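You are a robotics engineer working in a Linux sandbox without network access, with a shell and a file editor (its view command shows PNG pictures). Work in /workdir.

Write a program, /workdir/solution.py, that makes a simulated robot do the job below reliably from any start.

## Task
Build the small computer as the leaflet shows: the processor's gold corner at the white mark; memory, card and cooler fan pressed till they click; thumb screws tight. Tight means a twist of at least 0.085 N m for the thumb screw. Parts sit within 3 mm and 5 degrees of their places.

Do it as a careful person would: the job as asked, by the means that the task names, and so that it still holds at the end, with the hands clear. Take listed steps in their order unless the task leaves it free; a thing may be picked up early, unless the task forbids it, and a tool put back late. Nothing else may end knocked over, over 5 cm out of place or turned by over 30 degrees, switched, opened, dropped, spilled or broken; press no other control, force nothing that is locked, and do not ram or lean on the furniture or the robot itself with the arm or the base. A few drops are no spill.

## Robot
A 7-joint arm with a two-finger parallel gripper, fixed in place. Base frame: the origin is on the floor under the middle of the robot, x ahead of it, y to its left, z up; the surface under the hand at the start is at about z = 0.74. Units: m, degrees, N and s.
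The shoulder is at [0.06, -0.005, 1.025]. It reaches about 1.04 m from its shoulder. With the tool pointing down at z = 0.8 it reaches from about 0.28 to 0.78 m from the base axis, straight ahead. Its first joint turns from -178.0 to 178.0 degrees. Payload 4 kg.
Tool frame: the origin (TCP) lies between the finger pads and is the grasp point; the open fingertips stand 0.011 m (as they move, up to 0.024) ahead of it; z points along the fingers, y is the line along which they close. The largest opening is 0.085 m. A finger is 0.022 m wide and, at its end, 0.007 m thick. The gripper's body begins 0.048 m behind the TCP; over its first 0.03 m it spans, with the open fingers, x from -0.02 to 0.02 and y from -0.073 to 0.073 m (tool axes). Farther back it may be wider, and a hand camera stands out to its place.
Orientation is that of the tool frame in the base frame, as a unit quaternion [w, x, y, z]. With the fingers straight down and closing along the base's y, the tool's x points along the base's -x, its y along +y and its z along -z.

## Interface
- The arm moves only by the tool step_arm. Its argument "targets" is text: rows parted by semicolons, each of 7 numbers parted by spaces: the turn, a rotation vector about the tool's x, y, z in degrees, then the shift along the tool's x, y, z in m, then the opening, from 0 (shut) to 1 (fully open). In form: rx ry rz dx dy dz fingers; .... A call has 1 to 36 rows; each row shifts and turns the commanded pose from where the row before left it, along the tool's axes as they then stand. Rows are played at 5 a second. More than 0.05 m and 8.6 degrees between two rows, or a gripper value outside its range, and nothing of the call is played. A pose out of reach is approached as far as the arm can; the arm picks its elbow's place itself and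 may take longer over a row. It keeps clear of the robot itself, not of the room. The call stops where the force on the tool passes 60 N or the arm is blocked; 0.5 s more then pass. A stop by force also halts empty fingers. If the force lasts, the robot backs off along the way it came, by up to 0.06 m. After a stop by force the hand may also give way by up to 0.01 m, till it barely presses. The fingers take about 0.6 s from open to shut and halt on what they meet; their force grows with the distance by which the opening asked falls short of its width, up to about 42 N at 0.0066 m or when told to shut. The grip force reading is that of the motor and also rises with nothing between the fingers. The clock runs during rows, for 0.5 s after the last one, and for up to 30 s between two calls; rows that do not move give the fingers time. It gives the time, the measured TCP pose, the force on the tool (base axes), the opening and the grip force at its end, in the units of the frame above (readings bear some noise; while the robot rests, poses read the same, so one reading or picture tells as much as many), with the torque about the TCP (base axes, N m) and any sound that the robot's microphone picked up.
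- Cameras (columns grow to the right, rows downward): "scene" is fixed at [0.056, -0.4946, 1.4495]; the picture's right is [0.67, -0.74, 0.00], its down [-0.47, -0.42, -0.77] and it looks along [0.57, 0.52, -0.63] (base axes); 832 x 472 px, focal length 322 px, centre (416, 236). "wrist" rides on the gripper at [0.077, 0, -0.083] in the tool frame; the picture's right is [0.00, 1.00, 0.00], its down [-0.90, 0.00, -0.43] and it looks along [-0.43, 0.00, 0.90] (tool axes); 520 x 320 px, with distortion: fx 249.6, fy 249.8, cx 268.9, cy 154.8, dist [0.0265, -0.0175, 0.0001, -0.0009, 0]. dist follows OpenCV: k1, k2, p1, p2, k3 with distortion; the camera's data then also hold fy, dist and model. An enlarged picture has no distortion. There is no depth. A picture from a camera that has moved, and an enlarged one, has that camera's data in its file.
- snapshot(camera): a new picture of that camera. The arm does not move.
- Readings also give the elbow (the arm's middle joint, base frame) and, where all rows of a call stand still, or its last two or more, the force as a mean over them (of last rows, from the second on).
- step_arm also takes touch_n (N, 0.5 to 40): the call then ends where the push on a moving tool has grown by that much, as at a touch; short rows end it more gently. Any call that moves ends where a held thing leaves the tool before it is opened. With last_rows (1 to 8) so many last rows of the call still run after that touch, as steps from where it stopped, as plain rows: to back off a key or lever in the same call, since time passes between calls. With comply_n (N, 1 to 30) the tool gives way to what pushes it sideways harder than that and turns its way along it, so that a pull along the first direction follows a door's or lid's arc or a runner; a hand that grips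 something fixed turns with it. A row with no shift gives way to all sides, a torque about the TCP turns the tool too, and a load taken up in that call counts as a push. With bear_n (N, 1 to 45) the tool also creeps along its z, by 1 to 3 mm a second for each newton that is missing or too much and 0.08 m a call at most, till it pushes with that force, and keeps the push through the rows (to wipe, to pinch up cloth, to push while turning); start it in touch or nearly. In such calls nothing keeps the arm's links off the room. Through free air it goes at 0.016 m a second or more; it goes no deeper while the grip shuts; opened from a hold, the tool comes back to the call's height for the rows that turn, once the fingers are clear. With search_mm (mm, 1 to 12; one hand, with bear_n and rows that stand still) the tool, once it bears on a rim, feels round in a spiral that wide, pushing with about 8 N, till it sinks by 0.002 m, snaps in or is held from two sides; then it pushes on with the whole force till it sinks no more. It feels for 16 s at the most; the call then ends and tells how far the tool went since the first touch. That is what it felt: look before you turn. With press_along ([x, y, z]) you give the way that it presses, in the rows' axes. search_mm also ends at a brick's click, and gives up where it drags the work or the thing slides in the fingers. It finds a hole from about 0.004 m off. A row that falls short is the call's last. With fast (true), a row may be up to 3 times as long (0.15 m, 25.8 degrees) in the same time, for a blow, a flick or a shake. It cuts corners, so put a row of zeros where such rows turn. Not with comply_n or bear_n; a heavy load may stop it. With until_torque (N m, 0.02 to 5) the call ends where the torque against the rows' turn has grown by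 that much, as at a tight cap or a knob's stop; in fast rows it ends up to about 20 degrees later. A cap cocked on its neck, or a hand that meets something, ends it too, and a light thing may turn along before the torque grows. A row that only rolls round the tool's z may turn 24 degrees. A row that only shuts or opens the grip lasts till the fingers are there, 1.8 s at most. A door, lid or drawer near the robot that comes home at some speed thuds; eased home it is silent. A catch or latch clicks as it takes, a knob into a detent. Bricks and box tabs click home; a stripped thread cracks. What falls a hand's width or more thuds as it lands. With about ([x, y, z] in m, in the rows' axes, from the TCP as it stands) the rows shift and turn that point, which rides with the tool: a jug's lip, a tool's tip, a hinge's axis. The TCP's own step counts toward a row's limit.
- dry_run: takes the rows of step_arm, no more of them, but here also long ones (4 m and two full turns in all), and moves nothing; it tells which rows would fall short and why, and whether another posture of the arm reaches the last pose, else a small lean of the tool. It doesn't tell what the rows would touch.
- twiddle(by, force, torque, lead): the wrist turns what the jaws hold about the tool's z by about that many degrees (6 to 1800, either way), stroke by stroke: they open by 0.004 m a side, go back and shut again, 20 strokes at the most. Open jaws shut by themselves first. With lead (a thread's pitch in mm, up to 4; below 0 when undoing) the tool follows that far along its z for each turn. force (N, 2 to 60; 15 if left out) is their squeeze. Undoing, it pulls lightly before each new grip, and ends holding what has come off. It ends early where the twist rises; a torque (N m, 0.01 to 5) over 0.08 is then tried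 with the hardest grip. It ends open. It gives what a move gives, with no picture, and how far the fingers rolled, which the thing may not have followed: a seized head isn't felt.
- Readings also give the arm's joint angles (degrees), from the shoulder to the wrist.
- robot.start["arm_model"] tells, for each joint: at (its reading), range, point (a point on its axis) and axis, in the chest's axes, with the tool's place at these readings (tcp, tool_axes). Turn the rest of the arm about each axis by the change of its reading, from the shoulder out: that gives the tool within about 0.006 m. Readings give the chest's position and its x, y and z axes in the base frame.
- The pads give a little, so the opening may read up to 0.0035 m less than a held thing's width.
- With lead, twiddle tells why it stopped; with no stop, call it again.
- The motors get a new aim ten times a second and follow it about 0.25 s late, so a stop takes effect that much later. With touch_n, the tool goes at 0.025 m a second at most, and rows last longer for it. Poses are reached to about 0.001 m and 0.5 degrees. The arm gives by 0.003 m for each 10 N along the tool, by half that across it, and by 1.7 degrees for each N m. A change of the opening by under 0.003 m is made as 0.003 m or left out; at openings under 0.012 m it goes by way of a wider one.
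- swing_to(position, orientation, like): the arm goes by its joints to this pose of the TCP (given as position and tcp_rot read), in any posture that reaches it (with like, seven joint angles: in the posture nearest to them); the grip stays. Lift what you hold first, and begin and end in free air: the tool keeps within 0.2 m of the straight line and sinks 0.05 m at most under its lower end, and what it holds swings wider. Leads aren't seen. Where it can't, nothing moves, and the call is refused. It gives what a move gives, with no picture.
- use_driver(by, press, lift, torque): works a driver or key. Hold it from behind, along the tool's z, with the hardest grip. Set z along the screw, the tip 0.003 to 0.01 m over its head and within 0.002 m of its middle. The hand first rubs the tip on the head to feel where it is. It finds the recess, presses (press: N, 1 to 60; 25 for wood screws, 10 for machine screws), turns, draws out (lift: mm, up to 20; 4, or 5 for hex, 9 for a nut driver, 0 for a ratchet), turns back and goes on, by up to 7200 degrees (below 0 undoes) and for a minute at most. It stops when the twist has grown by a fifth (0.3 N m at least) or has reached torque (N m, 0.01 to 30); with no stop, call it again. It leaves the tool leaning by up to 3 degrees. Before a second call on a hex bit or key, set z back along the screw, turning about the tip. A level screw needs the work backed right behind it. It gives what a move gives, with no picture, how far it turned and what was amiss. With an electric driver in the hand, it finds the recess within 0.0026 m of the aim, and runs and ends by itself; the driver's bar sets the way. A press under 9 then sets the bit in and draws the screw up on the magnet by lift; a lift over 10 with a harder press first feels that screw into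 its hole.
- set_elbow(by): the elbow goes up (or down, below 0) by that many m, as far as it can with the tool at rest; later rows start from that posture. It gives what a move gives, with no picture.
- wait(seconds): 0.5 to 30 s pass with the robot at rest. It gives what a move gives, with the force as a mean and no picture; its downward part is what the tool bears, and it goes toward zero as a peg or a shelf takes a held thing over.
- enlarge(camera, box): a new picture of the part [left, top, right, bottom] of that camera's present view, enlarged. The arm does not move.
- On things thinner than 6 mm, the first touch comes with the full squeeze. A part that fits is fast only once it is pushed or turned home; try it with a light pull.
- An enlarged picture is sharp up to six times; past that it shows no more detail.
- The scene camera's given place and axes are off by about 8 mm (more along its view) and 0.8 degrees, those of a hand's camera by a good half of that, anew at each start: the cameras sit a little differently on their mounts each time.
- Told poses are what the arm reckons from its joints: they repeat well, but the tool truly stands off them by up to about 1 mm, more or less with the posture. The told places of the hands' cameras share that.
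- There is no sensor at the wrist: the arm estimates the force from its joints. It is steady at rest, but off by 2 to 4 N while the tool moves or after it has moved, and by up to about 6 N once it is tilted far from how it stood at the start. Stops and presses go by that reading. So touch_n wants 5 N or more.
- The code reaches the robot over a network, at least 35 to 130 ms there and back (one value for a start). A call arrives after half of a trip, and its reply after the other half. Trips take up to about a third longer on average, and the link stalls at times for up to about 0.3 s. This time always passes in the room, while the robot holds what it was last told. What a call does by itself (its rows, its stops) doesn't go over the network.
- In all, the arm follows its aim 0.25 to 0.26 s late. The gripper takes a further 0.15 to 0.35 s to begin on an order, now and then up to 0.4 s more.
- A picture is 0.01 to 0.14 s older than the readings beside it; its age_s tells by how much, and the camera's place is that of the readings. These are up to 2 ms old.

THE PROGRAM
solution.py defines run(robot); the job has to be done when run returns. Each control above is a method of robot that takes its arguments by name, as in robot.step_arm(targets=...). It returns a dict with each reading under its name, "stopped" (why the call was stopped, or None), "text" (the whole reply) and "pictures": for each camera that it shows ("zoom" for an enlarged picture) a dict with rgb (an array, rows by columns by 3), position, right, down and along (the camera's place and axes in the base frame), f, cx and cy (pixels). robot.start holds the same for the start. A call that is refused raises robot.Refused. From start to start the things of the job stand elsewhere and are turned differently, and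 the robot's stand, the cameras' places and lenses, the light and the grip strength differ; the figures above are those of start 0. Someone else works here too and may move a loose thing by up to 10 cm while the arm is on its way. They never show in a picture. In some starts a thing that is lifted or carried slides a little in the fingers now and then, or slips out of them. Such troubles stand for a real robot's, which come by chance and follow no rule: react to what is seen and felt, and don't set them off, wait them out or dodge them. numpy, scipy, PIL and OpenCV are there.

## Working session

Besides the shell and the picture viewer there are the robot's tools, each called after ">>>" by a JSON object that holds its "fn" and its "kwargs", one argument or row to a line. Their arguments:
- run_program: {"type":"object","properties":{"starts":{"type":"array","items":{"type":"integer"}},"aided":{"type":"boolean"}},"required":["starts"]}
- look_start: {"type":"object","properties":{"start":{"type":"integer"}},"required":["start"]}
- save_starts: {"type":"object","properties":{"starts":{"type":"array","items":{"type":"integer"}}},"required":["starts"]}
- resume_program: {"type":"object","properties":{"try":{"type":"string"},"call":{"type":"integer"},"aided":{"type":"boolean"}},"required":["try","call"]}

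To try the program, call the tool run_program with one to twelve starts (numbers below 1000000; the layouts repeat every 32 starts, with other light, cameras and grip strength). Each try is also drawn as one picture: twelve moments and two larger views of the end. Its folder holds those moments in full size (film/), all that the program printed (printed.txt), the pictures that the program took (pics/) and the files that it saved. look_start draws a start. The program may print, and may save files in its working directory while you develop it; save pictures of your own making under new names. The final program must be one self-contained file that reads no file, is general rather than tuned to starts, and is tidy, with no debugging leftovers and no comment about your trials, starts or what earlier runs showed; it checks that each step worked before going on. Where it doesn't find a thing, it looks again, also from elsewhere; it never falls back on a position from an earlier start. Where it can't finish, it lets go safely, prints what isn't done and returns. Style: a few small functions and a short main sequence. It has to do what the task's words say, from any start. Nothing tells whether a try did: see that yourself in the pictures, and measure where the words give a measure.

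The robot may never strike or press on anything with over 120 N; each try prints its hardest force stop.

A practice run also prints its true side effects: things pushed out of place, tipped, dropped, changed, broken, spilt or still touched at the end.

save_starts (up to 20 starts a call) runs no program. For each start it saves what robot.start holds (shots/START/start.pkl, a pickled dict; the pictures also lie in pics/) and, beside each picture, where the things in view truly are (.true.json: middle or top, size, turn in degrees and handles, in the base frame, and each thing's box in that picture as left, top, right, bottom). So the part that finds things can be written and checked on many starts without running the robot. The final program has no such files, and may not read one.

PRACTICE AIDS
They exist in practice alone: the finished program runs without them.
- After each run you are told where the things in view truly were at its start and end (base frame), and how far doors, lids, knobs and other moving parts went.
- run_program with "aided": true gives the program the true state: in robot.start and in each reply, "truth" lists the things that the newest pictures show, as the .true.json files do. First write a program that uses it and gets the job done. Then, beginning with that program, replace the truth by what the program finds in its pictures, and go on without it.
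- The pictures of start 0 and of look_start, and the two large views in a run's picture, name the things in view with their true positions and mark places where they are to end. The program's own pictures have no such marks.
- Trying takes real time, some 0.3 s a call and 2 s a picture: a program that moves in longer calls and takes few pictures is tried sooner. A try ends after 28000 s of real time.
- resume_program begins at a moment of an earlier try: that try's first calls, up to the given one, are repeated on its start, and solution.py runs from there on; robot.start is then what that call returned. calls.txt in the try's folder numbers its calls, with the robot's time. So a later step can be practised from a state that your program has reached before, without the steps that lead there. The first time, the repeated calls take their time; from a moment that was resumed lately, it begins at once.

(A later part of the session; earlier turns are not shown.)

```bash
cd /workdir && cat src/c_vision.py src/d_detect.py
```

```text
# ---------------------------------------------------------------- measuring in pictures

def camera_pose(data):
    pose = frame(*1000 * np.array(data["position"]))
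    pose[:3, :3] = Rotation.from_matrix(np.c_[data["right"], data["down"], data["along"]]).as_matrix()
    return pose


class Picture:
    """An undistorted picture, with the camera's pose as told and as corrected by its mount."""

    def __init__(self, data, mount, blockers=()):
        self.rgb = data["rgb"].astype(np.float32)
        self.focal, self.centre = data["f"], np.array([data["cx"], data["cy"]]) - 0.5
        self.told = camera_pose(data)
        self.pose, self.blockers = self.told @ mount, list(blockers)

    def pixels(self, points):
        """Where points, given in the camera's frame, appear."""
        return self.centre + self.focal * points[..., :2] / np.maximum(points[..., 2:], 1.0)

    def rays(self, pixels):
        return np.c_[(pixels - self.centre) / self.focal, np.ones(len(pixels))]

    def inside(self, pixels, margin):
        return ((pixels > margin) & (pixels < np.array(self.rgb.shape[1::-1]) - 1 - margin)).all(-1)


def sampled(image, pixels):
    pixels = pixels.astype(np.float32)
    return cv2.remap(image, pixels[..., 0], pixels[..., 1], cv2.INTER_LINEAR, borderMode=cv2.BORDER_REPLICATE)


def trace(things, camera, rays):
    """Depth, shaded colour and normal of what each ray meets first among (solids, pose) pairs."""
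    depth, colour, normal = np.full(len(rays), np.inf), np.tile(TABLE, (len(rays), 1)), np.zeros((len(rays), 3))
    for solids, pose in things:
        eye = inv(pose) @ camera
        along = rays @ eye[:3, :3].T
        for solid in solids:
            slope = along @ solid.normals.T + 1e-12
            reach = (solid.limits - solid.normals @ eye[:3, 3]) / slope
            entries = np.where(slope < 0, reach, -np.inf)
            entry = entries.max(1)
            hit = (entry > 0) & (entry < depth) & (entry < np.where(slope > 0, reach, np.inf).min(1))
            depth[hit] = entry[hit]
            normal[hit] = solid.normals[entries[hit].argmax(1)] @ pose[:3, :3].T
            colour[hit] = solid.colour * (0.7 + 0.3 * normal[hit, 2:])
    return depth, colour, normal


Outline = namedtuple("Outline", "picture points across contrast")


def outline(picture, solids, pose, around=(), spacing=7.0):
    """Points on the edges that a part shows, with the direction and colour step across each."""
    view = inv(picture.pose) @ pose
    starts, ends = (np.concatenate([getattr(s, end) for s in solids]) for end in ("starts", "ends"))
    span = picture.pixels(moved(view, ends)) - picture.pixels(moved(view, starts))
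    length = norm(span, axis=1) + 1e-6
    count = np.minimum(np.diff(np.floor(np.cumsum(np.r_[0, length]) / spacing)), 150).astype(int)
    edge = np.repeat(np.arange(len(count)), count)
    share = (np.arange(len(edge)) - np.repeat(np.cumsum(count) - count, count) + 0.5) / count[edge]
    points = starts[edge] + (ends - starts)[edge] * share[:, None]
    across = (span[:, ::-1] * [1, -1] / length[:, None])[edge]
    seen = moved(view, points)
    pixels = picture.pixels(seen)
    things = [(solids, pose), *around]
    keep = np.flatnonzero(picture.inside(pixels, 4))
    keep = keep[trace(things + picture.blockers, picture.pose, picture.rays(pixels[keep]))[0] > seen[keep, 2] - 0.2]
    (_, left, facing), (_, right, other) = (
        trace(things, picture.pose, picture.rays(pixels[keep] + side * across[keep])) for side in (-1.2, 1.2))
    step = np.log(right / left)
    shows = (norm(step, axis=1) > 0.1) | (norm(facing - other, axis=1) > 0.7)
    contrast = (right - left) / (norm(right - left, axis=1)[:, None] + 1e-6) * (norm(step, axis=1) > 0.75)[:, None]
    return Outline(picture, points[keep][shows], across[keep][shows], contrast[shows])


def edge_strength(step, contrast):
    """How strong a colour step is; where the model foretells its sign, only that sign counts."""
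    return np.where(contrast.any(-1), np.maximum((step * contrast).sum(-1), 0), norm(step, axis=-1))


def edge_scores(line, pixels, blur):
    """For each row of candidate pixels, the summed evidence that the outline lies there."""
    image = line.picture.rgb
    smooth = cv2.GaussianBlur(image, (0, 0), blur)
    ahead, behind = (sampled(smooth, pixels + side * blur * line.across) for side in (1, -1))
    strength = edge_strength(ahead - behind, line.contrast.astype(np.float32)) / ((ahead + behind).mean(-1) + 40)
    return (strength / (strength + 0.12)).sum(1)


def edge_gaps(line, pixels, reach):
    """How far across the outline the best edge near each point lies, and how much it counts."""
    steps = np.arange(-np.ceil(2 * reach) - 1.5, np.ceil(2 * reach) + 2)
    smooth = cv2.GaussianBlur(line.picture.rgb, (0, 0), 0.7)
    path = pixels[:, None] + steps[:, None] * line.across[:, None]
    profile = np.mean([sampled(smooth, path + k * line.across[:, None, ::-1] * [1, -1]) for k in (-1.5, 0, 1.5)], 0)
    strength = edge_strength(np.diff(profile, axis=1), line.contrast[:, None])
    before, middle, after = strength[:, :-2], strength[:, 1:-1], strength[:, 2:]
    gaps = steps[1:-2] + 0.5 + 0.5 * (before - after) / np.minimum(before - 2 * middle + after, -1e-6)
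    clear = middle / (profile[:, 1:-2].mean(-1) + 40)
    weight = (middle > before) * (middle >= after) * clear ** 2 / (clear ** 2 + 0.03 ** 2) * np.exp(-(gaps / reach) ** 2)
    best = (np.arange(len(pixels)), weight.argmax(1))
    return np.where(weight[best] > 0, gaps[best], 0), weight[best]


def rates(project, values):
    """The change of projected pixels for each of the values."""
    here = project(values)
    return np.stack([(project(values + 0.01 * unit) - here) / 0.01 for unit in np.eye(len(values))], -1)


def refine(lines, projections, spread, reaches=(3, 2, 1.5, 1.2, 1.2)):
    """Values, with the prior spread given, that bring the outlines onto edges; and the share that matches."""
    values = np.zeros(len(spread))
    for reach in reaches:
        matrix = np.diag(1 / np.maximum(spread, 1e-4) ** 2)
        pull, weights = -matrix @ values, []
        for line, project in zip(lines, projections):
            gaps, weight = edge_gaps(line, project(values), reach)
            rate = np.einsum("nij,ni->nj", rates(project, values), line.across)
            matrix += rate.T @ (rate * weight[:, None])
            pull += rate.T @ (gaps * weight)
            weights.append(weight)
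        values = values + np.linalg.solve(matrix, pull)
    return values, np.mean(np.concatenate(weights))


def search(lines, projections, spread):
    """The values within the spread that score best, by ever finer random sampling."""
    zero, random = np.zeros(len(spread)), np.random.default_rng(0)
    linear = [(project(zero), rates(project, zero)) for project in projections]
    swing = max(np.sqrt(((rate * spread) ** 2).sum((1, 2)).mean()) for _, rate in linear)
    best, scale = zero[None], 1.0
    while scale == 1.0 or scale * swing > 3:
        count = 1500 if scale == 1.0 else 500
        tries = np.r_[best, best[random.integers(len(best), size=count)]
                      + random.uniform(-1, 1, (count, len(spread))) * spread * scale]
        tries = np.clip(tries, -1.3 * spread, 1.3 * spread)
        scores = 0
        for line, (pixels, rate) in zip(lines, linear):
            few = slice(None, None, 1 + len(pixels) // 300)
            thin = Outline(line.picture, *(part[few] for part in line[1:]))
            scores += few.step * edge_scores(thin, pixels[few] + np.einsum("nij,kj->kni", rate[few], tries),
                                             max(1.0, scale * swing / 10))
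        best, scale = tries[np.argsort(-scores)[:12]], scale / 2.5
    return best[0]


def fit(pictures, solids, pose, spread, around=(), pivot=None):
    """The pose of a part near the given one, and the share of its edges that the pictures confirm.

    The spread tells how far off the pose may be along and about the axes of the pivot, by default level ones.
    """
    if pivot is None:
        pivot = frame(*extent(solids, pose).mean(0), rz=yaw_of(pose))
    spread, inner = np.array(spread, float), inv(pivot) @ pose
    solids = placed(solids, inner)
    for stage in ("wide", "narrow", "fine"):
        lines = [line for line in (outline(p, solids, pivot, around) for p in pictures) if len(line.points) > 8]
        if not lines:
            return pose, 0.0
        projections = [lambda values, line=line, view=inv(line.picture.pose) @ pivot:
                       line.picture.pixels(moved(view @ frame(*values), line.points)) for line in lines]
        if stage == "fine":
            values, match = refine(lines, projections, np.minimum(spread, 1.0))
        else:
            values = search(lines, projections, spread if stage == "wide" else spread / 5)
        pivot = pivot @ frame(*values)
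    return pivot @ inner, match


def calibrate(sightings, mount):
    """Where the camera truly sits on the hand, from (picture, solids, pose, fixed) sightings of one thing and the pads."""
    marks = []
    for picture, solids, pose, fixed in sightings:
        points = outline(picture, solids, pose, spacing=40).points
        marks.append((picture, points, picture.pixels(moved(inv(picture.pose) @ pose, points)), pose if fixed is None else fixed))
    loose = [k for k, sighting in enumerate(sightings) if sighting[3] is None]

    def misses(values):
        camera, shifts = mount @ frame(*values[:6]), values[12:].reshape(-1, 6)
        poses = {k: marks[loose[0]][3] @ frame(*values[6:12]) @ frame(*shift) for k, shift in zip(loose, shifts)}
        errors = [(picture.pixels(moved(inv(picture.told @ camera) @ poses.get(k, pose), points)) - pixels).ravel()
                  * 5 / np.sqrt(len(points)) for k, (picture, points, pixels, pose) in enumerate(marks)]
        level = (marks[loose[0]][3] @ frame(*values[6:12]))[:2, 2] / 0.001
        return np.concatenate([*errors, (shifts / [0.3, 0.3, 0.3, 0.05, 0.05, 0.05]).ravel(), level])

    return mount @ frame(*least_squares(misses, np.zeros(12 + 6 * len(loose)), loss="soft_l1").x[:6])


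# ---------------------------------------------------------------- finding things on the table

CELL, LEVEL = 2.5, 6.0


def tone(rgb):
    """Colours in a scale where hue counts more than brightness."""
    logs = np.log(np.asarray(rgb, np.float32) + 20)
    return logs - 0.5 * logs.mean(-1, keepdims=True)


def pixel_grid(low, high, count):
    return np.stack(np.meshgrid(*np.linspace(low, high, count).T), -1).reshape(-1, 2)


def top_outline(solids):
    """Some 150 points on the edges that a thing shows from above, and the direction across each."""
    size = np.abs(corners(solids)).max()
    view = Picture(dict(rgb=np.zeros((400, 400, 3)), f=190 * 2e4 / size, cx=200, cy=200, position=[0, 0, 20],
                        right=[1, 0, 0], down=[0, -1, 0], along=[0, 0, -1]), frame())
    line = outline(view, solids, frame(), spacing=3)
    few = np.linspace(0, len(line.points) - 1, 150).astype(int)
    return line.points[few], np.degrees(np.arctan2(-line.across[few, 1], line.across[few, 0]))


class Chart:
    """The edges that several pictures show over a rectangle of the table, height by height."""

    def __init__(self, pictures, origin, size):
        self.pictures, self.origin, self.layers = pictures, origin, {}
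        self.columns, self.rows = (int(side / CELL) for side in size)
        self.images = []
        for picture in pictures:
            size = picture.rgb.shape[1::-1]
            hidden = trace(picture.blockers, picture.pose, picture.rays(pixel_grid([0, 0], size, 80)))[0] < np.inf
            clear = cv2.erode(1 - hidden.reshape(80, 80).astype(np.float32), None, borderValue=0)
            self.images.append(np.dstack([np.log(cv2.GaussianBlur(picture.rgb, (0, 0), 0.6) + 30), cv2.resize(clear, size)]))

    def layer(self, level):
        """For each of twelve directions, how well the pictures agree on an edge at this height."""
        if level not in self.layers:
            total, seen = 0, 0.3
            for picture, image in zip(self.pictures, self.images):
                view = inv(picture.pose) @ self.origin @ frame(z=level * LEVEL)
                lens = np.c_[np.diag([picture.focal] * 2 + [0])[:, :2], [*picture.centre, 1]]
                flat = cv2.warpPerspective(image, lens @ (view[:3, [0, 1, 3]] * [CELL / 2, CELL / 2, 1]),
                                           (2 * self.columns, 2 * self.rows), flags=cv2.INTER_LINEAR | cv2.WARP_INVERSE_MAP)
                dx, dy = (cv2.Sobel(flat, -1, *order)[..., :3] for order in ((1, 0), (0, 1)))
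                field = cv2.GaussianBlur(np.dstack([(dx * dx - dy * dy) @ np.ones(3, np.float32),
                                                    (2 * dx * dy) @ np.ones(3, np.float32)]), (0, 0), 0.7)[::2, ::2]
                weight = flat[::2, ::2, 3:] ** 4
                total, seen = total + weight * field / (norm(field, axis=2, keepdims=True) + 0.5), seen + weight
            turn = np.radians(30 * np.arange(12))
            self.layers[level] = np.moveaxis(total / seen @ [np.cos(turn), np.sin(turn)] * 100, 2, 0).astype(np.int16)
        return self.layers[level]

    def candidates(self, solids, taken, count):
        """The likeliest poses of a thing, away from the (solids, pose) pairs already taken."""
        points, across = top_outline(solids)
        radius, levels = norm(points[:, :2], axis=1).max(), np.round(points[:, 2] / LEVEL).astype(int)
        rim = int(radius / CELL) + 2
        cells = np.stack(np.meshgrid(np.arange(self.columns), np.arange(self.rows), [0]), -1).reshape(-1, 3) * CELL
        free = np.ones((self.rows, self.columns), np.uint8)
        for other, pose in taken:
            cv2.fillConvexPoly(free, np.round(footprint(other, inv(self.origin) @ pose) / CELL).astype(np.int32), 0)
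        layers = {level: np.pad(self.layer(level) * free, ((0, 0), (rim, rim), (rim, rim))) for level in set(levels)}
        yaws = np.linspace(0, 360, 4 * int(max(radius, 40) / 2.5), endpoint=False)
        scores = np.zeros((len(yaws), self.rows, self.columns), np.int16)
        for score, yaw in zip(scores, yaws):
            spots = np.round(moved(frame(rz=yaw), points)[:, :2] / CELL).astype(int) + rim
            for (x, y), level, direction in zip(spots, levels, np.round((across + yaw) / 15).astype(int) % 12):
                score += layers[level][direction, y:y + self.rows, x:x + self.columns]
        best = scores.max(0)
        peaks = np.flatnonzero(best == cv2.dilate(best, np.ones((9, 9))))
        return [self.origin @ frame(*cells[k], rz=yaws[scores.reshape(len(yaws), -1)[:, k].argmax()])
                for k in peaks[np.argsort(-best.flat[peaks])[:count]]]


def colour_errors(picture, solids, poses):
    """How ill each of a thing's possible poses explains the colours at the spots where these poses differ."""
    extent = np.concatenate([picture.pixels(corners(solids, inv(picture.pose) @ pose)) for pose in poses])
    pixels = pixel_grid(extent.min(0), extent.max(0), 110)
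    traces = [trace([(solids, pose)], picture.pose, picture.rays(pixels)) for pose in poses]
    nearest = np.min([depth for depth, _, _ in traces], 0)
    keep = picture.inside(pixels, 1) & (nearest < trace(picture.blockers, picture.pose, picture.rays(pixels))[0])
    telling = norm(np.ptp([tone(colour[keep]) for _, colour, _ in traces], axis=0), axis=1) > 0.25
    if telling.sum() < 30:
        return np.ones(len(poses))
    seen = tone(sampled(cv2.GaussianBlur(picture.rgb, (0, 0), 1.0), pixels[None, keep])[0])
    misses = [seen - tone(colour[keep]) for _, colour, _ in traces]
    light = np.median(np.mean(misses, 0)[~telling], 0) if (~telling).sum() > 100 else 0
    return np.array([np.minimum(((miss[telling] - light) ** 2).sum(1), 1).mean() for miss in misses])
```

```bash
cd /workdir && cat src/e_motion.py src/f_bench.py src/g_lost.py
```

```text
# ---------------------------------------------------------------- the arm

FULL_OPENING, UPPER_ARM, FOREARM, WRIST_TO_TCP = 85.3, 420.8, 314.4, 309.5
CAMERA_TILT = 25.4
STILL = np.zeros(6)


class Trouble(Exception):
    """A step did not work."""


class Slipped(Trouble):
    """The part has left the fingers."""


class Refusal(Trouble):
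    """The robot does not take an order."""


def hand_pose(point, heading, pitch=0.0):
    """The tool pointing down, its camera towards the heading, pitched about the closing line."""
    return frame(*point, rz=heading) @ frame(rx=180) @ frame(ry=pitch)


def heading_of(tool):
    return np.degrees(np.arctan2(tool[..., 1, 0] + tool[..., 0, 1], tool[..., 0, 0] - tool[..., 1, 1]))


def lean_of(tool):
    return np.degrees(np.arctan2(norm(tool[..., :2, 2], axis=-1), -tool[..., 2, 2]))


def pose_terms(tool):
    """The tool's position, the level rotation vector by which it leans, and its heading without that lean."""
    axis = np.cross([0, 0, -1], tool[:3, 2])
    return np.r_[tool[:3, 3], axis / (norm(axis) + 1e-12) * lean_of(tool), heading_of(tool)]


def wrist_of(tool):
    return tool[..., :3, 3] - WRIST_TO_TCP * tool[..., :3, 2]


def wrist_roll(tool):
    """About the angle of the last joint in this pose, with the elbow up."""
    return wrapped(heading_of(tool) - bearing(wrist_of(tool)))


def reachable(tool):
    """Whether the arm takes this pose with the elbow up and some room left in its joints."""
    wrist = wrist_of(tool) - SHOULDER
    span, out = norm(wrist, axis=-1), norm(wrist[..., :2], axis=-1)
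    slope = np.arctan2(wrist[..., 2], out) - np.arccos(
        np.clip((span ** 2 + FOREARM ** 2 - UPPER_ARM ** 2) / (2 * span * FOREARM), -1, 1))
    bend = np.cos(slope) * (wrist[..., :2] * tool[..., :2, 2]).sum(-1) / out + np.sin(slope) * tool[..., 2, 2]
    return (span > 248) & (span < UPPER_ARM + FOREARM - 8) & (out > 110) & (bend > np.cos(np.radians(110)))


class Arm:
    """Moves the tool, takes pictures and keeps the latest readings."""

    def __init__(self, robot):
        self.robot, self.opening, self.clicked = robot, FULL_OPENING, False
        self.read(robot.start)
        self.lens = robot.start["pictures"]["wrist"]
        self.camera, self.mount = inv(self.tool) @ camera_pose(self.lens), frame()

    def read(self, reply):
        self.stopped, self.joints = reply["stopped"], reply["joint angles"]
        self.tool = frame(*1000 * np.array(reply["position"]))
        self.tool[:3, :3] = Rotation.from_quat(np.roll(reply["tcp_rot"], -1)).as_matrix()
        self.width, self.elbow = 1000 * reply["gripper_width"], 1000 * np.array(reply["elbow"])
        self.force = np.array(reply.get("mean force", reply["wrist_force"]), float)
        self.clicked |= any(sound in str(reply.get("heard")) for sound in ("click", "snap"))
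        if self.stopped and "left the tool" in self.stopped:
            raise Slipped("it slipped out of the fingers")

    def call(self, control, **arguments):
        try:
            self.read(getattr(self.robot, control)(**arguments))
        except self.robot.Refused as refusal:
            raise Refusal("the robot refused: %s" % refusal) from refusal

    def play(self, steps, **options):
        """Plays steps, each the six offsets in the tool's frame, until one stops."""
        rows = [" ".join("%.6f" % value for value in (*step[3:], *step[:3] / 1000, min(self.opening / FULL_OPENING, 1)))
                for step in steps]
        for first in range(0, len(rows), 36):
            self.call("step_arm", targets=";".join(rows[first:first + 36]), **options)
            if self.stopped:
                return

    def path(self, goals, pace=36.0):
        """The poses on the way from goal to goal, turning so that the last joint stays within its range."""
        poses, roll = [self.tool], self.joints[6] + wrapped(wrist_roll(self.tool) - self.joints[6])
        for goal in goals:
            start = pose_terms(poses[-1])
            change = pose_terms(goal) - start
            swing = wrapped(bearing(wrist_of(goal)) - bearing(wrist_of(poses[-1])))
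            change[6] = wrist_roll(goal) - roll + swing if abs(wrapped(change[6])) > 15 else wrapped(change[6])
            roll += change[6] - swing
            count = int(np.ceil(max(norm(change[:3]) / pace, (norm(change[3:6]) + abs(change[6])) / 6.5, 0.1)))
            share = np.arange(1, count + 1) / count
            poses += [frame(*terms[:6]) @ hand_pose([0, 0, 0], terms[6])
                      for terms in start + np.outer(share - 0.04 * np.sin(2 * np.pi * share), change)]
        return poses

    def go(self, *goals, pace=36.0, rest=2, **options):
        poses = self.path(goals, pace)
        self.play([offsets(inv(a) @ b) for a, b in zip(poses, poses[1:])] + [STILL] * rest, **options)

    def is_at(self, goal):
        error = offsets(inv(self.tool) @ goal)
        return not self.stopped and norm(error[:3]) < 8 and norm(error[3:]) < 6

    def move(self, *goals, **options):
        """Goes through free air."""
        self.go(*goals, **options)
        if not self.is_at(goals[-1]):
            raise Trouble("the arm did not get where it should")

    def align(self, goal):
        """Goes through free air and takes out what the joints' friction leaves over."""
        self.move(goal, pace=12.0)
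        for _ in range(6):
            error = offsets(inv(self.tool) @ goal)
            if (np.abs(error) < 0.3).all():
                return
            self.move(self.tool @ frame(*0.7 * error))

    def shift(self, vector, pace, rest=1, **options):
        """Shifts the commanded pose by a vector in the base frame."""
        count = int(np.ceil(norm(vector) / pace + 1e-6))
        self.play([np.r_[self.tool[:3, :3].T @ vector / count, 0, 0, 0]] * count + [STILL] * rest, **options)

    def press(self, push, unloaded, point, target):
        """Presses with a growing force till a click or the push is reached, then lets up.

        The point, given in the tool's frame, is kept over the target, from which the arm's give would drive it outward.
        """
        aim, outward = self.tool[:3, 3], frame(rz=bearing(target))[:3, 0]
        for _ in range(14):
            load = self.force - unloaded
            if self.clicked or load[2] > push - 2 or moved(self.tool, point)[2] < target[2] - 4:
                break
            deeper = 0.45 * min(push - load[2], 5 + load[2] / 3, 12)
            sideways = (0.6 * (target - moved(self.tool, point)) + 0.15 * load) * [1, 1, 0] - 0.12 * deeper * outward
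            self.shift(sideways - [0, 0, deeper], 2.0, rest=3)
            aim = aim + sideways - [0, 0, deeper]
            note("      p", (moved(self.tool, point) - target) @ frame(rz=bearing(target))[:3, :3], (self.force - unloaded) @ frame(rz=bearing(target))[:3, :3])  #D
            if self.stopped:
                return
        self.shift(self.tool[:3, 3] - aim, 5.0, rest=3)

    def grip(self, opening):
        self.opening = opening
        self.play([STILL] * 3)

    def raise_elbow(self):
        """Puts the elbow up again if it has wandered to the side."""
        sideways = frame(rz=bearing(wrist_of(self.tool)))[:3, 1]
        if abs((self.elbow - SHOULDER) @ sideways) > 110:
            self.call("set_elbow", by=0.2)

    def swing(self, goal):
        """Goes by the joints to the goal, and arrives with the elbow up."""
        quaternion = np.roll(Rotation.from_matrix(goal[:3, :3]).as_quat(), 1)
        self.call("swing_to", position=(goal[:3, 3] / 1000).tolist(), orientation=quaternion.tolist(),
                  like=[float(bearing(goal[:3, 3])), 20, 0, 80, 0, 80, float(wrist_roll(goal))])

    def look(self, points=None, margin=8.0):
        """A picture of the hand camera, enlarged on the points if there are any."""
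        size = np.array(self.lens["rgb"].shape[1::-1])
        low, high = np.zeros(2), size
        if points is not None:
            seen = moved(inv(self.tool @ self.camera @ self.mount), points)
            pixels = [self.lens["cx"], self.lens["cy"]] + self.lens["f"] * seen[:, :2] / np.maximum(seen[:, 2:], 1)
            low, high = np.clip([pixels.min(0) - margin, pixels.max(0) + margin], 0, size)
        half = max(*(high - low) / size, 0.17) * size / 2
        middle = np.clip((low + high) / 2, half, size - half)
        reply = self.robot.enlarge(camera="wrist", box=[int(round(v)) for v in (*middle - half, *middle + half)])
        picture = Picture(reply["pictures"]["zoom"], self.mount)
        self.tool = picture.told @ inv(self.camera)
        picture.blockers = [(hand(self.width - 1.2), self.tool)]
        return picture


# ---------------------------------------------------------------- the bench

LOOK_Z, KIT_Z, LANE_Y = 1045.0, 815.0, 20.0
SURVEY_SPOTS = ((-360, -70), (-140, -130), (100, -130), (340, -130), (470, 0), (300, 100), (-60, 60))


def view_pose(spot, target=None):
    """The tool high over the bench, its camera near the spot and looking straight down or towards the target."""
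    heading = bearing(spot)
    outward = frame(rz=heading)[:3, 0]
    for radius in np.arange(np.clip((spot - SHOULDER) @ outward, 350, 750), 340, -10):
        tilt = 0 if target is None else np.degrees(np.arctan2((target - SHOULDER) @ outward - radius, 400)) - 5
        tool = hand_pose([*(SHOULDER + (radius - 34) * outward)[:2], LOOK_Z], heading, CAMERA_TILT + np.clip(tilt, -14, 15))
        if reachable(tool):
            break
    return tool


class Lot:
    """Parts of one kind that wait together: of the kit, on their stand if they have one, or loose ones."""

    def __init__(self, name, pose=None, seats=None):
        self.name, self.kind, self.pose, self.loose = name, KINDS[name], pose, seats is not None
        self.stand, self.seats = ([], seats) if self.loose else (self.kind.stand, list(self.kind.seats))

    def solids(self, but=None):
        return self.stand + [solid for seat in self.seats if seat is not but for solid in placed(self.kind.solids, seat)]


class Bench:
    """What is known of the case, the parts built into it, the kit round it and the part in the hand."""

    def __init__(self, arm, case):
        self.arm, self.case, self.leaflet = arm, case, None
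        self.built, self.lots = [("case", CASE, frame())], [Lot(name) for name in KINDS]
        self.load, self.held = [], None
        self.lost = None

    def assembly(self):
        return [solid for _, solids, pose in self.built for solid in placed(solids, pose)]

    def things(self, but=None):
        """All that stands on the table, as (solids, pose) pairs."""
        lots = [(lot.solids(), lot.pose) for lot in self.lots if lot is not but and lot.pose is not None and lot.solids()]
        return [(self.assembly(), self.case), *lots, (LEAFLET_SPACE, self.leaflet)]

    def goal(self, step):
        if isinstance(step.host, Lot):
            return step.host.pose @ step.place
        return self.case @ next(pose for name, _, pose in self.built if name == step.host) @ step.place

    def unwind(self):
        """Rises high and takes the arm's plain posture again, if the arm finds a way there."""
        spot = SHOULDER + moved(frame(rz=bearing(moved(self.case, [0, -100, 0]))), [400, 0, 75])
        self.arm.go(raised(self.arm.tool, max(LOOK_Z - self.arm.tool[2, 3], 0)))
        with suppress(Refusal):
            self.arm.swing(hand_pose(spot, bearing(spot)))

    def route(self, goal):
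        """A way that takes the hand and its load over the kit and past the front of the leaflet."""
        start = self.arm.tool
        moving = hand(self.arm.width) + CAMERAS + (placed(self.load, self.held) if self.load else [])
        top = max(KIT_Z, *(extent(*thing)[1, 2] for thing in self.things()[:-1]))
        below = max(tool[2, 3] - extent(moving, tool)[0, 2] for tool in self.arm.path([goal]))
        height = max(top + 25 + below, min(start[2, 3], goal[2, 3]))
        ends = [raised(tool, max(height - tool[2, 3], 0)) for tool in (start, goal)]
        lane = [frame(*self.case[:3, 1] * min(LANE_Y - moved(inv(self.case), tool[:3, 3])[1], 0)) @ tool for tool in ends]
        return ends[0], *(lane if height < LOOK_Z - 10 else []), ends[1], goal

    def travel(self, goal, rest=2):
        """Goes to the goal, and once more by way of the plain posture if the arm falls short or winds itself up."""
        arm = self.arm
        arm.go(*self.route(goal), rest=rest)
        if not arm.is_at(goal) or abs(arm.joints[2]) > 75 and not self.load:
            note("UNWIND", arm.joints)  #D
            self.unwind()
            arm.move(*self.route(goal), rest=rest)


def sight_pads(arm):
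    """The open pads as the camera shows them."""
    solids, picture = pads(arm.width), arm.look()
    picture.blockers = []
    pose, _ = fit([picture], solids, arm.tool, [12, 12, 14, 0, 0, 0])
    picture = arm.look(corners(solids, pose), 20)
    picture.blockers = []
    pose, match = fit([picture], solids, pose, [3, 3, 3, 0.6, 0.6, 0.6])
    return (picture, solids, pose, arm.tool), match


def find_case(arm):
    """Looks round from near the robot till the case is in view."""
    first = bearing(arm.tool[:3, 3])
    arm.move(raised(arm.tool, 1100 - arm.tool[2, 3]))
    for turn in (0, 35, -35, 70, -70, 15, -15):
        heading = np.clip(first, 20, 55) + turn
        spot = SHOULDER + moved(frame(rz=heading), [380, 0, 70])
        (arm.move if turn else arm.swing)(hand_pose(spot, heading, CAMERA_TILT + 10))
        arm.grip(FULL_OPENING)
        (picture, _, seen, tool), match = sight_pads(arm)
        if match > 0.55:
            arm.mount = arm.mount @ inv(picture.pose) @ frame(*(tool - seen)[:3, 3]) @ picture.pose
        picture = arm.look()
        chart = Chart([picture], frame(*SHOULDER[:2], TABLE_Z, rz=heading - 90) @ frame(-450, 250), (900, 500))
        for pose in chart.candidates(placed(CASE, frame(z=8)), [], 2):
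            pose, match = fit([picture], CASE, pose @ frame(z=8), [5, 5, 5, 0.5, 0.5, 2])
            if match > 0.45:
                return pose
    raise Trouble("the case was not found")


def calibrate_camera(arm, case):
    """Finds the camera's true place on the hand by looking at the pads, and at the case from several sides."""
    sightings, pad_sightings = [], []
    for x, y, turn, pitch in ((0, -60, 0, 25), (90, -20, -70, 10), (0, 10, 0, 0), (-90, -20, 70, 10), (0, -60, 0, 25)):
        arm.move(hand_pose(moved(case, [x, y, 190]), yaw_of(case) + 90 + turn, pitch), rest=4)
        picture = arm.look(corners(CASE, case))
        pose, match = fit([picture], CASE, case, [5, 5, 5, 0.7, 0.7, 1])
        if match > 0.45:
            sightings.append((picture, CASE, pose, None))
        sighting, match = sight_pads(arm)
        if match > 0.6:
            pad_sightings.append(sighting)
    if len(sightings) < 3 or not pad_sightings:
        raise Trouble("the hand camera could not be calibrated")
    arm.mount = calibrate(sightings + pad_sightings, arm.mount)
    pose, _ = fit([arm.look(corners(CASE, case))], CASE, case, [5, 5, 5, 0.7, 0.7, 1])
    return frame(*pose[:2, 3], FLOOR_Z, rz=yaw_of(pose))


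def survey(bench, shift=(0, 0)):
    """Looks over the whole bench and notes where the leaflet and the kit stand."""
    arm, pictures = bench.arm, []
    arm.opening = FULL_OPENING
    arm.move(raised(arm.tool, LOOK_Z - arm.tool[2, 3]))
    for spot in SURVEY_SPOTS:
        arm.move(view_pose(moved(bench.case, [*np.add(spot, shift), 0])))
        pictures.append(arm.look())
    if bench.leaflet is None:
        behind = [bench.case @ frame(x, y, -8) for x in (-70, 0, 50) for y in (240, 310)]
        bench.leaflet, _ = max((fit(pictures, LEAFLET, pose, [60, 50, 0, 0, 0, 16]) for pose in behind), key=lambda f: f[1])

    def confirm(lot, poses, enough):
        best = enough
        for pose in poses:
            nearest = sorted(pictures, key=lambda picture: norm((picture.pose - pose)[:2, 3]))[:3]
            pose, match = fit(nearest, lot.solids(), frame(*pose[:2, 3], TABLE_Z, rz=yaw_of(pose)), [3, 3, 0, 0, 0, 3])
            if match > best:
                lot.pose, best = pose, match
            if match > 0.62:
                return

    waiting = [lot for lot in bench.lots if lot.seats and not lot.loose]
    for lot in waiting:
        known, lot.pose = lot.pose, None
        confirm(lot, [] if known is None else [known], 0.5)
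    chart = Chart(pictures, bench.case @ frame(-640, -300, -8), (1380, 720))
    for count, enough in ((2, 0.55), (8, 0.42)):
        for lot in waiting:
            if lot.pose is None:
                confirm(lot, chart.candidates(lot.solids(), bench.things(), count), enough)


def inspect(bench, lot):
    """Looks at a lot from the side that tells which way round it is; tells whether it is there."""
    arm, kind, solids, pose = bench.arm, lot.kind, lot.solids(), lot.pose
    if kind.front is None:
        view = view_pose(moved(bench.case, [-60, -60, 0]) * 0.2 + pose[:3, 3] * 0.8, pose[:3, 3])
    else:
        face = pose @ frame(rz=kind.front)
        view = min((view_pose(moved(face, [side * 180, 0, 0]), pose[:3, 3]) for side in BOTH), key=lambda tool: (
            abs((inv(face) @ tool @ arm.camera)[0, 3]) < 110, norm(tool[:3, 3] - moved(bench.case, [100, -100, 0]))))
    arm.opening = FULL_OPENING
    bench.travel(view)
    arm.raise_elbow()
    picture = arm.look(corners(solids, pose), 15)
    picture.blockers += bench.things(but=lot)
    poses, matches = zip(*(fit([picture], solids, pose @ frame(rz=turn), [5, 5, 0, 0, 0, 4])
                           for turn in range(0, 360 // kind.symmetry, 90 if lot.name == "processor" else 180)))
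    best = np.argmin(colour_errors(picture, solids, poses) / (np.array(matches) + 0.01))
    lot.pose = poses[best] if matches[best] > 0.4 else None
    return lot.pose is not None


# ---------------------------------------------------------------- finding a part that fell

def look_round(bench, point, radius):
    """Pictures of the space round a point from several sides."""
    arm, pictures = bench.arm, []
    here = frame(*point[:2], TABLE_Z, rz=bearing(point))
    arm.opening = FULL_OPENING
    for offset in ((0, -170, 0), (-130, 0, 0), (0, 170, 0), (70, 0, 0)):
        spot = np.clip(moved(inv(bench.case) @ here, offset), [-420, -230, -8], [520, 100, -8])
        bench.travel(view_pose(moved(bench.case, spot), here[:3, 3]), rest=3)
        pictures.append(arm.look(corners([box(-radius, radius, -radius, radius, 0, 50, GREY)], here), 0))
        _extra(bench)  #D
    return pictures


def find_lost(bench, name):
    pictures = look_round(bench, extent(KINDS[name].solids, bench.lost).mean(0), 140)
    _dump(bench, name, pictures)  #D
    raise SystemError("it was not found again")


def locate(bench, name):
    """The lot that holds the next part of this kind."""
    if bench.lost is not None:
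        find_lost(bench, name)
    lot = next(lot for lot in bench.lots if lot.name == name and lot.seats)
    for shift in ((0, 0), (60, -50), (-50, 50), (30, 80)):
        if lot.pose is None:
            survey(bench, shift)
        if lot.loose or lot.pose is not None and inspect(bench, lot):
            return lot
    raise Trouble("it was not found")
```

```bash
cd /workdir && cat src/h_plan.py src/i_steps.py
```

```text
# ---------------------------------------------------------------- planning a move

Holds = namedtuple("Holds", "tools points widths depths costs")
Plan = namedtuple("Plan", "step hold width depth opening")
REGRASP_COST = 12.0


def face_holds(handle, face, half):
    """The holds from over one face of a handle, as (tool, point held, width, depth, area of the pad that bears)."""
    pad = np.array([(x, 0, -z) for x in np.arange(-10.5, 11) for z in np.arange(0.25, 37, 0.5) if abs(x) - z < 8.6])
    reach = 10 * int(max(half[0] - 11, 0) / 10)
    for depth, pitch in product([depth for depth in handle.depths if depth <= max(2 * half[2], 6)], np.arange(-60, 61, 7.5)):
        tip = hand_pose([0, 0, 0], 0, pitch)
        tip = raised(tip, -depth - moved(tip, [(x, 0, z) for x, z in PAD])[:, 2].min())
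        x, _, z = moved(tip, pad).T
        x, tool = x[(z < 0) & (z > -2 * half[2])], face @ tip @ frame(z=-fingertip(2 * half[1]))
        for slide in range(-reach, reach + 1, 10):
            slid = tool.copy()
            slid[:3, 3] += (slide - x.mean()) * face[:3, 0]
            yield slid, moved(face, [slide, 0, -depth / 2]), 2 * half[1], depth, (abs(x - x.mean() + slide) < half[0]).sum() / 2


@lru_cache(None)
def holds_of(name):
    """All ways to hold a part that keep the fingers off the rest of it, in the part's frame."""
    kind, found = KINDS[name], []
    for handle, axes in product(kind.handles, Rotation.create_group("O").as_matrix()):
        across, bounds = "xyz"[np.abs(axes[:, 1]).argmax()], np.reshape(handle.bounds, (3, 2))
        if across not in handle.across:
            continue
        half = np.abs(axes.T @ np.ptp(bounds, axis=1)) / 2
        face = frame(*bounds.mean(1) + half[2] * axes[:, 2])
        face[:3, :3] = axes
        fingers = edge_points(hand(2 * half[1] + 1)[:-1], 8.0)
        proud = [solid for solid in kind.solids if np.abs(corners([solid], inv(face))[:, 1]).max() > half[1] + 0.5]
        for tool, point, width, depth, area in face_holds(handle, face, half):
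            if not proud or distance(moved(tool, fingers), proud) > 0.05:
                cost = 80 / np.sqrt(area) + 2 * handle.across.index(across)
                found += [(turn @ tool, moved(turn, point), width, depth, cost) for turn in turns_of(name)]
    return Holds(*map(np.array, zip(*found)))


def strain(name, pose, upright=False):
    """What each hold costs with the part in this pose; endless where the arm or the table rule it out."""
    holds = holds_of(name)
    costs = np.full(len(holds.costs), np.inf)
    some = np.flatnonzero(holds.tools[:, :3, 2] @ pose[2, :3] < -np.cos(np.radians(1 if upright else 62)))
    tools = pose @ holds.tools[some]
    lean, roll = lean_of(tools), wrist_roll(tools)
    possible = (abs(roll) < 165 - 0.8 * lean) & reachable(tools) & reachable(raised(tools, 120))
    for width in np.unique(holds.widths):
        these = np.flatnonzero(possible & (holds.widths[some] == width))
        lowest = (tools[these, 2, :3] @ corners(pads(width) + CAMERAS).T).min(1) + tools[these, 2, 3]
        possible[these] = lowest > TABLE_Z + 0.1
    lever = norm((holds.points[some] - extent(KINDS[name].solids).mean(0)) @ pose[:2, :3].T, axis=1)
    costs[some[possible]] = (lean / 16 + 1.5 * (lean / 45) ** 4 + (lever / 21) ** 2 + (roll / 130) ** 4)[possible]
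    return costs


def clearance(widths, tool, solids):
    """The gap between the hand, at each of these openings, and the solids."""
    own = placed(CAMERAS + [solid for width in widths for solid in hand(width)], tool)
    spine = moved(tool, [[0, 0, z] for z in (0, -80, -160, -280)])
    near = [solid for solid in solids if distance(spine, [solid]) < 120]
    return min(distance(edge_points(own), near), distance(corners(near), own)) if near else np.inf


def obstacles(bench, lot, seat):
    """All solids that the hand must keep off while it moves the part in this seat."""
    things = [*bench.things(but=lot), (lot.solids(but=seat), lot.pose), (SURROUNDINGS, bench.case)]
    return [solid for thing in things for solid in placed(*thing)]


def rest_step(lot, seat):
    """The step that puts a part down in this seat."""
    sunk = max(extent(lot.stand)[1, 2] - extent(lot.kind.solids, seat)[0, 2], 0) if lot.stand else 0
    return Step(lot.name, lot, seat, sunk + 1, 0.6 * sunk if sunk > 2 else 10)


def free_spots(bench, radius, near, count=2):
    """Places on the table, well within reach, where a part has room all round."""
    spots = moved(bench.case, [(x, y, TABLE_Z - FLOOR_Z) for x in range(-440, 481, 20) for y in range(-180, 181, 20)])
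    outlines = [footprint(*thing) for thing in bench.things()]
    room = np.array([min(-cv2.pointPolygonTest(line, spot[:2].tolist(), True) for line in outlines) for spot in spots]) - radius
    merit = np.minimum(room, 70) - abs(norm((spots - SHOULDER)[:, :2], axis=1) - 480) / 3 - norm(spots - near, axis=1) / 15
    merit[(room < 10) | (moved(inv(bench.case), spots)[:, 1] - radius < -225)] = -np.inf
    for _ in range(count):
        if merit.max() > -np.inf:
            best = spots[merit.argmax()]
            merit[norm(spots - best, axis=1) < 150] = -np.inf
            yield best


def rests(bench, name, origin, leaving):
    """The steps that would put a part down for another hold: in the vacant slots of its stand, or on the table."""
    kind, steps = KINDS[name], []
    for lot in bench.lots:
        if lot.name == name and lot.stand and lot.pose is not None:
            taken = [extent(kind.solids, seat).mean(0) for seat in lot.seats if seat is not leaving]
            for seat, slot in product(kind.seats, kind.slots):
                if all(norm((middle - seat[:3, 3])[:2]) > 15 for middle in taken):
                    steps += [rest_step(lot, frame(*seat[:3, 3]) @ frame(rz=turn) @ frame(*-seat[:3, 3]) @ seat @ slot)
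                              for turn in (0, 180)]
    for spot in free_spots(bench, norm(np.ptp(extent(kind.solids), axis=0)) / 2, origin.pose[:3, 3]):
        for side, yaw in product(kind.sides, range(0, 360, 45)):
            steps.append(rest_step(Lot(name, frame(*spot, rz=bearing(spot) + yaw), []), lying(name, side)))
    return steps


def move_costs(bench, step, lot, seat, moves):
    """The places that a part could go to next, and for each place and hold the cost of the whole way to its goal."""
    goals = [step._replace(place=step.place @ turn) for turn in turns_of(step.name)]
    targets, holds = goals + rests(bench, step.name, lot, seat), holds_of(step.name)
    strains = np.array([strain(step.name, bench.goal(target), target.fastening == "screw") for target in targets])
    onward = np.r_[np.zeros(len(goals)), np.full(len(targets) - len(goals), np.inf)]
    for _ in range(3):
        by_hold = (strains + onward[:, None]).min(0) + holds.costs
        onward[len(goals):] = REGRASP_COST * (1 + moves) + (strains[len(goals):] + by_hold).min(1)
    return targets, strain(step.name, lot.pose @ seat) + holds.costs + strains + onward[:, None]


def plan_move(bench, step, lot, seat, moves):
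    """The plainest hold, and the place to take the part to, with room for the hand at both ends."""
    holds, solids = holds_of(step.name), obstacles(bench, lot, seat)
    targets, costs = move_costs(bench, step, lot, seat, moves)

    @lru_cache(None)
    def room(k, spare):
        return clearance((holds.widths[k], max(holds.widths[k] + spare, 13)), lot.pose @ seat @ holds.tools[k], solids)

    best, lowest = None, np.inf
    for t, k in zip(*np.unravel_index(np.argsort(costs, None)[:2500], costs.shape)):
        if costs[t, k] >= lowest:
            break
        width, spare = holds.widths[k], 12 if room(k, 12) > 2 else 5
        if room(k, spare) > 0.5:
            gap = min(room(k, spare), 1.5 + clearance((width, max(width + 4, 13)), bench.goal(targets[t]) @ holds.tools[k], solids))
            cost = costs[t, k] + 2 * max(3 - gap, 0) + (spare < 12)
            if gap > 0.5 and cost < lowest:
                best, lowest = Plan(targets[t], holds.tools[k], width, holds.depths[k], max(width + spare, 13)), cost
    if best is None:
        raise Trouble("there is no way to take hold of it")
    note("   cost", lowest)  #D
    return best


# ---------------------------------------------------------------- picking and placing

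NUDGES = ((0, 0), (0, 0), (0.9, 0), (-0.9, 0), (0, 0.9), (0, -0.9))
SCREW_TORQUE = 0.1


def headroom(tool, solids, pose):
    """How far the tool has to rise for its fingers to be over a part."""
    return extent(solids, pose)[1, 2] - extent(pads(0), tool)[0, 2]


def approach(bench, lot, seat, plan):
    """Hovers over a part and measures it from there."""
    arm, solids, pose = bench.arm, lot.kind.solids, lot.pose @ seat
    tool = pose @ plan.hold
    arm.opening = plan.opening + 20
    bench.travel(raised(tool, max(45, headroom(tool, solids, pose) + 20, TABLE_Z + 105 - tool[2, 3])), rest=4)
    picture = arm.look(corners(solids, pose), 12)
    picture.blockers += bench.things(but=lot)
    turns = lot.kind.symmetry < 12 or lot.loose
    pose, match = fit([picture], solids, pose, [3, 3, 0.3, 0, 0, 2 * turns], [(lot.solids(but=seat), lot.pose)])
    if match < 0.35:
        raise Trouble("it is not where it was")
    return pose


def take(bench, lot, seat, plan):
    """Closes the fingers on a part. For a shallow hold they feel for the depth and squeeze gently."""
    arm, shallow = bench.arm, plan.depth < 5
    tool = approach(bench, lot, seat, plan) @ plan.hold
    arm.opening = plan.width + 3.6 if shallow else plan.opening
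    arm.move(raised(tool, arm.tool[2, 3] - tool[2, 3] - 10))
    arm.go(raised(tool, 4), pace=5.0, touch_n=8)
    if arm.stopped:
        raise Trouble("the fingers met something")
    arm.align(raised(tool, 4 * shallow))
    if shallow:
        arm.shift([0, 0, -8], 0.8, touch_n=5)
    note("felt", offsets(inv(tool) @ arm.tool))  #D
    hold = plan.hold if shallow else plan.hold @ frame(*offsets(inv(tool) @ arm.tool) * [1, 0, 1, 0, 1, 0])
    arm.grip(plan.width - 2.2 if shallow else 0)
    if abs(arm.width - plan.width + 0.5) > 2.5 or arm.width < 0.3:
        raise Trouble("the fingers did not close on it")
    lot.seats = [other for other in lot.seats if other is not seat]
    bench.load, bench.held = lot.kind.solids, inv(hold)
    arm.shift([0, 0, 25], 4.0)


def closeups(arm, solids, pose, margin):
    """A picture of a part as a whole, and one of each of its ends."""
    whole = arm.look(corners(solids, pose), margin)
    points = moved(pose, outline(whole, solids, pose).points)
    if not len(points):
        return [whole]
    rows = whole.pixels(moved(inv(whole.pose), points))[:, 1]
    ends = np.sort(rows)[[len(rows) // 12, -1 - len(rows) // 12]]
    return [whole, *(arm.look(points[abs(rows - end) <= 0.25 * np.ptp(ends)], margin) for end in ends)]


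def measure_held(bench, gripped):
    """Corrects the pose of the part in the hand; only a clear gain counts as a slide or a turn between the pads."""
    arm, solids, around = bench.arm, bench.load, bench.things()[:-1]
    pictures = closeups(arm, solids, arm.tool @ gripped, 45)
    pose, pivot = arm.tool @ gripped, frame(*moved(arm.tool, [0, 0, fingertip(arm.width) - 6]), rz=yaw_of(arm.tool @ frame(rz=90)) + 90)
    best, match = fit(pictures, solids, pose, [1.2, 0.6, 0, 0.3, 0, 0.3], around, pivot)
    for spread, gain in (([1.2, 0.6, 5, 0.3, 0, 0.3], 0.1), ([3, 0.6, 5, 0.3, 5, 0.3], 0.17)):
        other, better = fit(pictures, solids, raised(pose, -3), spread, around, pivot)
        if better > match + gain and np.abs(offsets(inv(best) @ other)).max() > 1.5:
            best, match = other, better
    note("held", offsets(inv(pivot) @ best @ inv(pose) @ pivot), match)  #D
    if match < 0.2:
        raise Trouble("it does not sit in the hand as it should")
    bench.held = inv(arm.tool) @ best


def measure_host(bench, step, part):
    """Corrects the pose of the step's host by a picture, in which the part is passed over; gives the height that it shows."""
    lot = step.host if isinstance(step.host, Lot) else None
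    if lot and not lot.stand:
        return 0.0
    solids, pose = (lot.solids(), lot.pose) if lot else (bench.assembly(), bench.case)
    picture = bench.arm.look(corners([box(-90, 90, -90, 90, 0, 1, GREY)], frame(*bench.goal(step)[:3, 3], rz=yaw_of(pose))))
    picture.blockers += [(KINDS[step.name].solids, part)] + (bench.things(but=lot) if lot else [])
    seen, match = fit([picture], solids, raised(pose, 0.5), [3, 3, 0.5, 0, 0, 1.5] if lot else [2, 2, 1, 0, 0, 0.4])
    if match < 0.35 or len(outline(picture, solids, seen).points) < (40 if lot else 150):
        return 0.0
    level = raised(seen, pose[2, 3] - seen[2, 3])
    if lot:
        lot.pose = level
    else:
        bench.case = level
    for index, (name, solids, place) in enumerate(bench.built):
        if name == step.host == "cage":
            cage, match = fit([picture], solids, seen @ place, [1, 1, 0, 0, 0, 0.5])
            bench.built[index] = name, solids, inv(seen) @ cage if match > 0.5 else place
    return seen[2, 3] - pose[2, 3]


def lower(bench, step):
    """Lowers the held part by feel; tells whether it went into its place."""
    arm, goal = bench.arm, bench.goal(step)
    arm.clicked, unloaded = False, arm.force

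    def height():
        return (arm.tool @ bench.held - goal)[2, 3]

    arm.shift([0, 0, -height() - 2.5], 1.2, rest=2, touch_n=7)
    note("depth", offsets(inv(goal) @ arm.tool @ bench.held))  #D
    if height() > step.seated + step.snug:
        arm.play([STILL] * 4, bear_n=10, search_mm=3, press_along=(-arm.tool[2, :3]).tolist())
        note("searched", offsets(inv(goal) @ arm.tool @ bench.held), arm.stopped)  #D
    if step.fastening == "click" and height() < step.seated + step.snug:
        arm.press(30, unloaded, bench.held[:3, 3], goal[:3, 3])
        note("then", offsets(inv(goal) @ arm.tool @ bench.held))  #D
    return height() < step.seated


def insert(bench, step, gripped):
    """Carries the held part to its place and puts it in, with a new look before each attempt."""
    arm = bench.arm
    bench.travel(raised(bench.goal(step) @ inv(bench.held), step.entry + 20), rest=4)
    for nudge in NUDGES:
        measure_held(bench, gripped)
        measure_host(bench, step, arm.tool @ bench.held)
        arm.align(frame(*moved(frame(rz=yaw_of(bench.case)), [*nudge, step.entry + 3])) @ bench.goal(step) @ inv(bench.held))
        if lower(bench, step):
            return
        arm.shift([0, 0, step.entry + 20 - (arm.tool @ bench.held - bench.goal(step))[2, 3]], 5.0, rest=4)
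    raise Trouble("it does not go into its place")


def release(bench, spare=4.0):
    """Opens the fingers a little and rises clear of the part, which counts as lost till it is noted somewhere."""
    arm, solids = bench.arm, bench.load
    bench.lost, bench.load = arm.tool @ bench.held, []
    arm.grip(max(arm.width + spare + 0.5, 13))
    arm.shift([0, 0, max(headroom(arm.tool, solids, bench.lost) + 6, 25)], 5.0)


def put_down(bench, step, gripped):
    """Sets the held part down in a seat, to take it again from there."""
    insert(bench, step, gripped)
    release(bench, 6.0)
    lot, bench.lost = step.host, None
    lot.seats.insert(0, step.place)
    bench.lots = [lot] + [other for other in bench.lots if other is not lot]


def tighten(bench, slide):
    """Turns a thumb screw till the twist is reached; the hand first goes after one that has slid down in it."""
    arm = bench.arm
    if slide > 1.5:
        arm.call("twiddle", by=270, force=15, torque=SCREW_TORQUE, lead=1.0)
        arm.shift([0, 0, -slide], 3.0)
    for _ in range(6):
        arm.call("twiddle", by=1800, force=15, torque=SCREW_TORQUE, lead=1.0)
        if arm.stopped:
            break
    return "torque asked" in str(arm.stopped)


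def press_from_above(bench, step):
    """Presses on the top of a part with the shut fingertips till it clicks."""
    arm, pose = bench.arm, bench.goal(step)
    spot = moved(pose, [0, 0, extent(KINDS[step.name].solids)[1, 2]])
    heading = min((heading_of(arm.tool) + turn for turn in (90, -90)), key=lambda h: abs(wrapped(h - bearing(spot))))
    top = hand_pose(spot, heading) @ frame(z=-fingertip(0))
    arm.opening = 0
    arm.move(raised(top, 30))
    for _ in range(2):
        arm.align(raised(top, 8))
        unloaded = arm.force
        arm.shift([0, 0, -12], 1.2, rest=2, touch_n=6)
        note("top", offsets(inv(top) @ arm.tool))  #D
        arm.press(54, unloaded, [0, 0, fingertip(0)], spot)
        note("top", offsets(inv(top) @ arm.tool), arm.clicked)  #D
        arm.shift([0, 0, 25], 5.0)
        if arm.clicked:
            return
    raise Trouble("it does not click")


def check(bench, step):
    """Looks whether a part sits in its place, and notes it as built."""
    arm, solids = bench.arm, KINDS[step.name].solids
    arm.opening = FULL_OPENING
    arm.move(raised(arm.tool, 45), rest=4)
    height = measure_host(bench, step, bench.goal(step))
    goal, case = raised(bench.goal(step), height), raised(bench.case, height)
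    pictures, around = closeups(arm, solids, goal, 30), [(bench.assembly(), case)]
    pose, match = fit(pictures, solids, goal, [1.5, 1.5, 0, 0, 0, 1], around)
    askew, better = fit(pictures, solids, raised(goal, 3), [4, 4, 6, 4, 4, 3], around)
    note("result", offsets(inv(goal) @ pose), match, "askew", offsets(inv(goal) @ askew), better)  #D
    if not step.fastening and (match < 0.25 or better > match + 0.3 and norm((askew - goal)[:3, 3]) > 3):
        raise Trouble("it does not sit in its place")
    bench.built.append((step.name, solids, inv(case) @ pose))
    bench.lost = None


def build_in(bench, step, gripped):
    """Puts the held part in its place, fastens it and checks it."""
    arm = bench.arm
    insert(bench, step, gripped)
    tight = step.fastening != "screw" or tighten(bench, (bench.held - gripped)[2, 3])
    release(bench, 0.0 if step.fastening == "screw" else 4.0)
    if not tight:
        raise Trouble("it does not get tight")
    if step.fastening == "click" and not arm.clicked:
        press_from_above(bench, step)
    check(bench, step)


def let_go(bench):
    """Leaves the hand empty and clear of things; a part in it is lowered till it rests on something."""
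    arm = bench.arm
    if bench.load:
        arm.shift([0, 0, TABLE_Z - extent(bench.load, arm.tool @ bench.held)[0, 2]], 5.0, touch_n=8)
        release(bench)
    else:
        arm.grip(max(arm.width + 5, 13))
    arm.shift([0, 0, 40], 8.0)


def move_part(bench, step, moves):
    """Moves the step's part once: into its place, or where it can be held better. Tells whether it is in its place."""
    lot = locate(bench, step.name)
    seat = min(lot.seats, key=lambda seat: (seat[2, 2] > 0.9, norm((lot.pose @ seat)[:3, 3] - SHOULDER)))
    plan = plan_move(bench, step, lot, seat, moves)
    try:
        take(bench, lot, seat, plan)
    except Trouble:
        if lot.loose and not bench.load:
            bench.lost = lot.pose @ lot.seats.pop()
        raise
    gripped = bench.held
    if isinstance(plan.step.host, Lot):
        put_down(bench, plan.step, gripped)
        return False
    try:
        build_in(bench, plan.step, gripped)
    except Trouble as trouble:
        if bench.load and not isinstance(trouble, Slipped):
            put_down(bench, rest_step(lot, seat), gripped)
        raise
    return True


def install(bench, step):
    """Works on a step till it is done, starting afresh after each trouble."""
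    troubles = []
    for attempt in range(14):
        try:
            if move_part(bench, step, attempt - len(troubles)):
                return
        except Trouble as trouble:
            note("TROUBLE", repr(trouble), "call", _L["n"])  #D
            troubles.append(trouble)
            if bench.load and isinstance(trouble, Slipped):
                bench.lost, bench.load = bench.arm.tool @ bench.held, []
            let_go(bench)
            if len(troubles) > 6:
                raise
    raise Trouble("no hold leads to its place")


def prepare(robot):
    arm = Arm(robot)
    bench = Bench(arm, calibrate_camera(arm, find_case(arm)))
    survey(bench)
    return bench


def run(robot):
    done = 0
    try:
        bench = prepare(robot)
        for step in STEPS:
            install(bench, step)
            done += 1
        bench.arm.shift([0, 0, 80], 20.0)
    except Trouble as trouble:
        if done < len(STEPS):
            print("Stopped at the %s: %s." % (STEPS[done].name, trouble))
            print("Not done:", ", ".join(step.name for step in STEPS[done:]))
```

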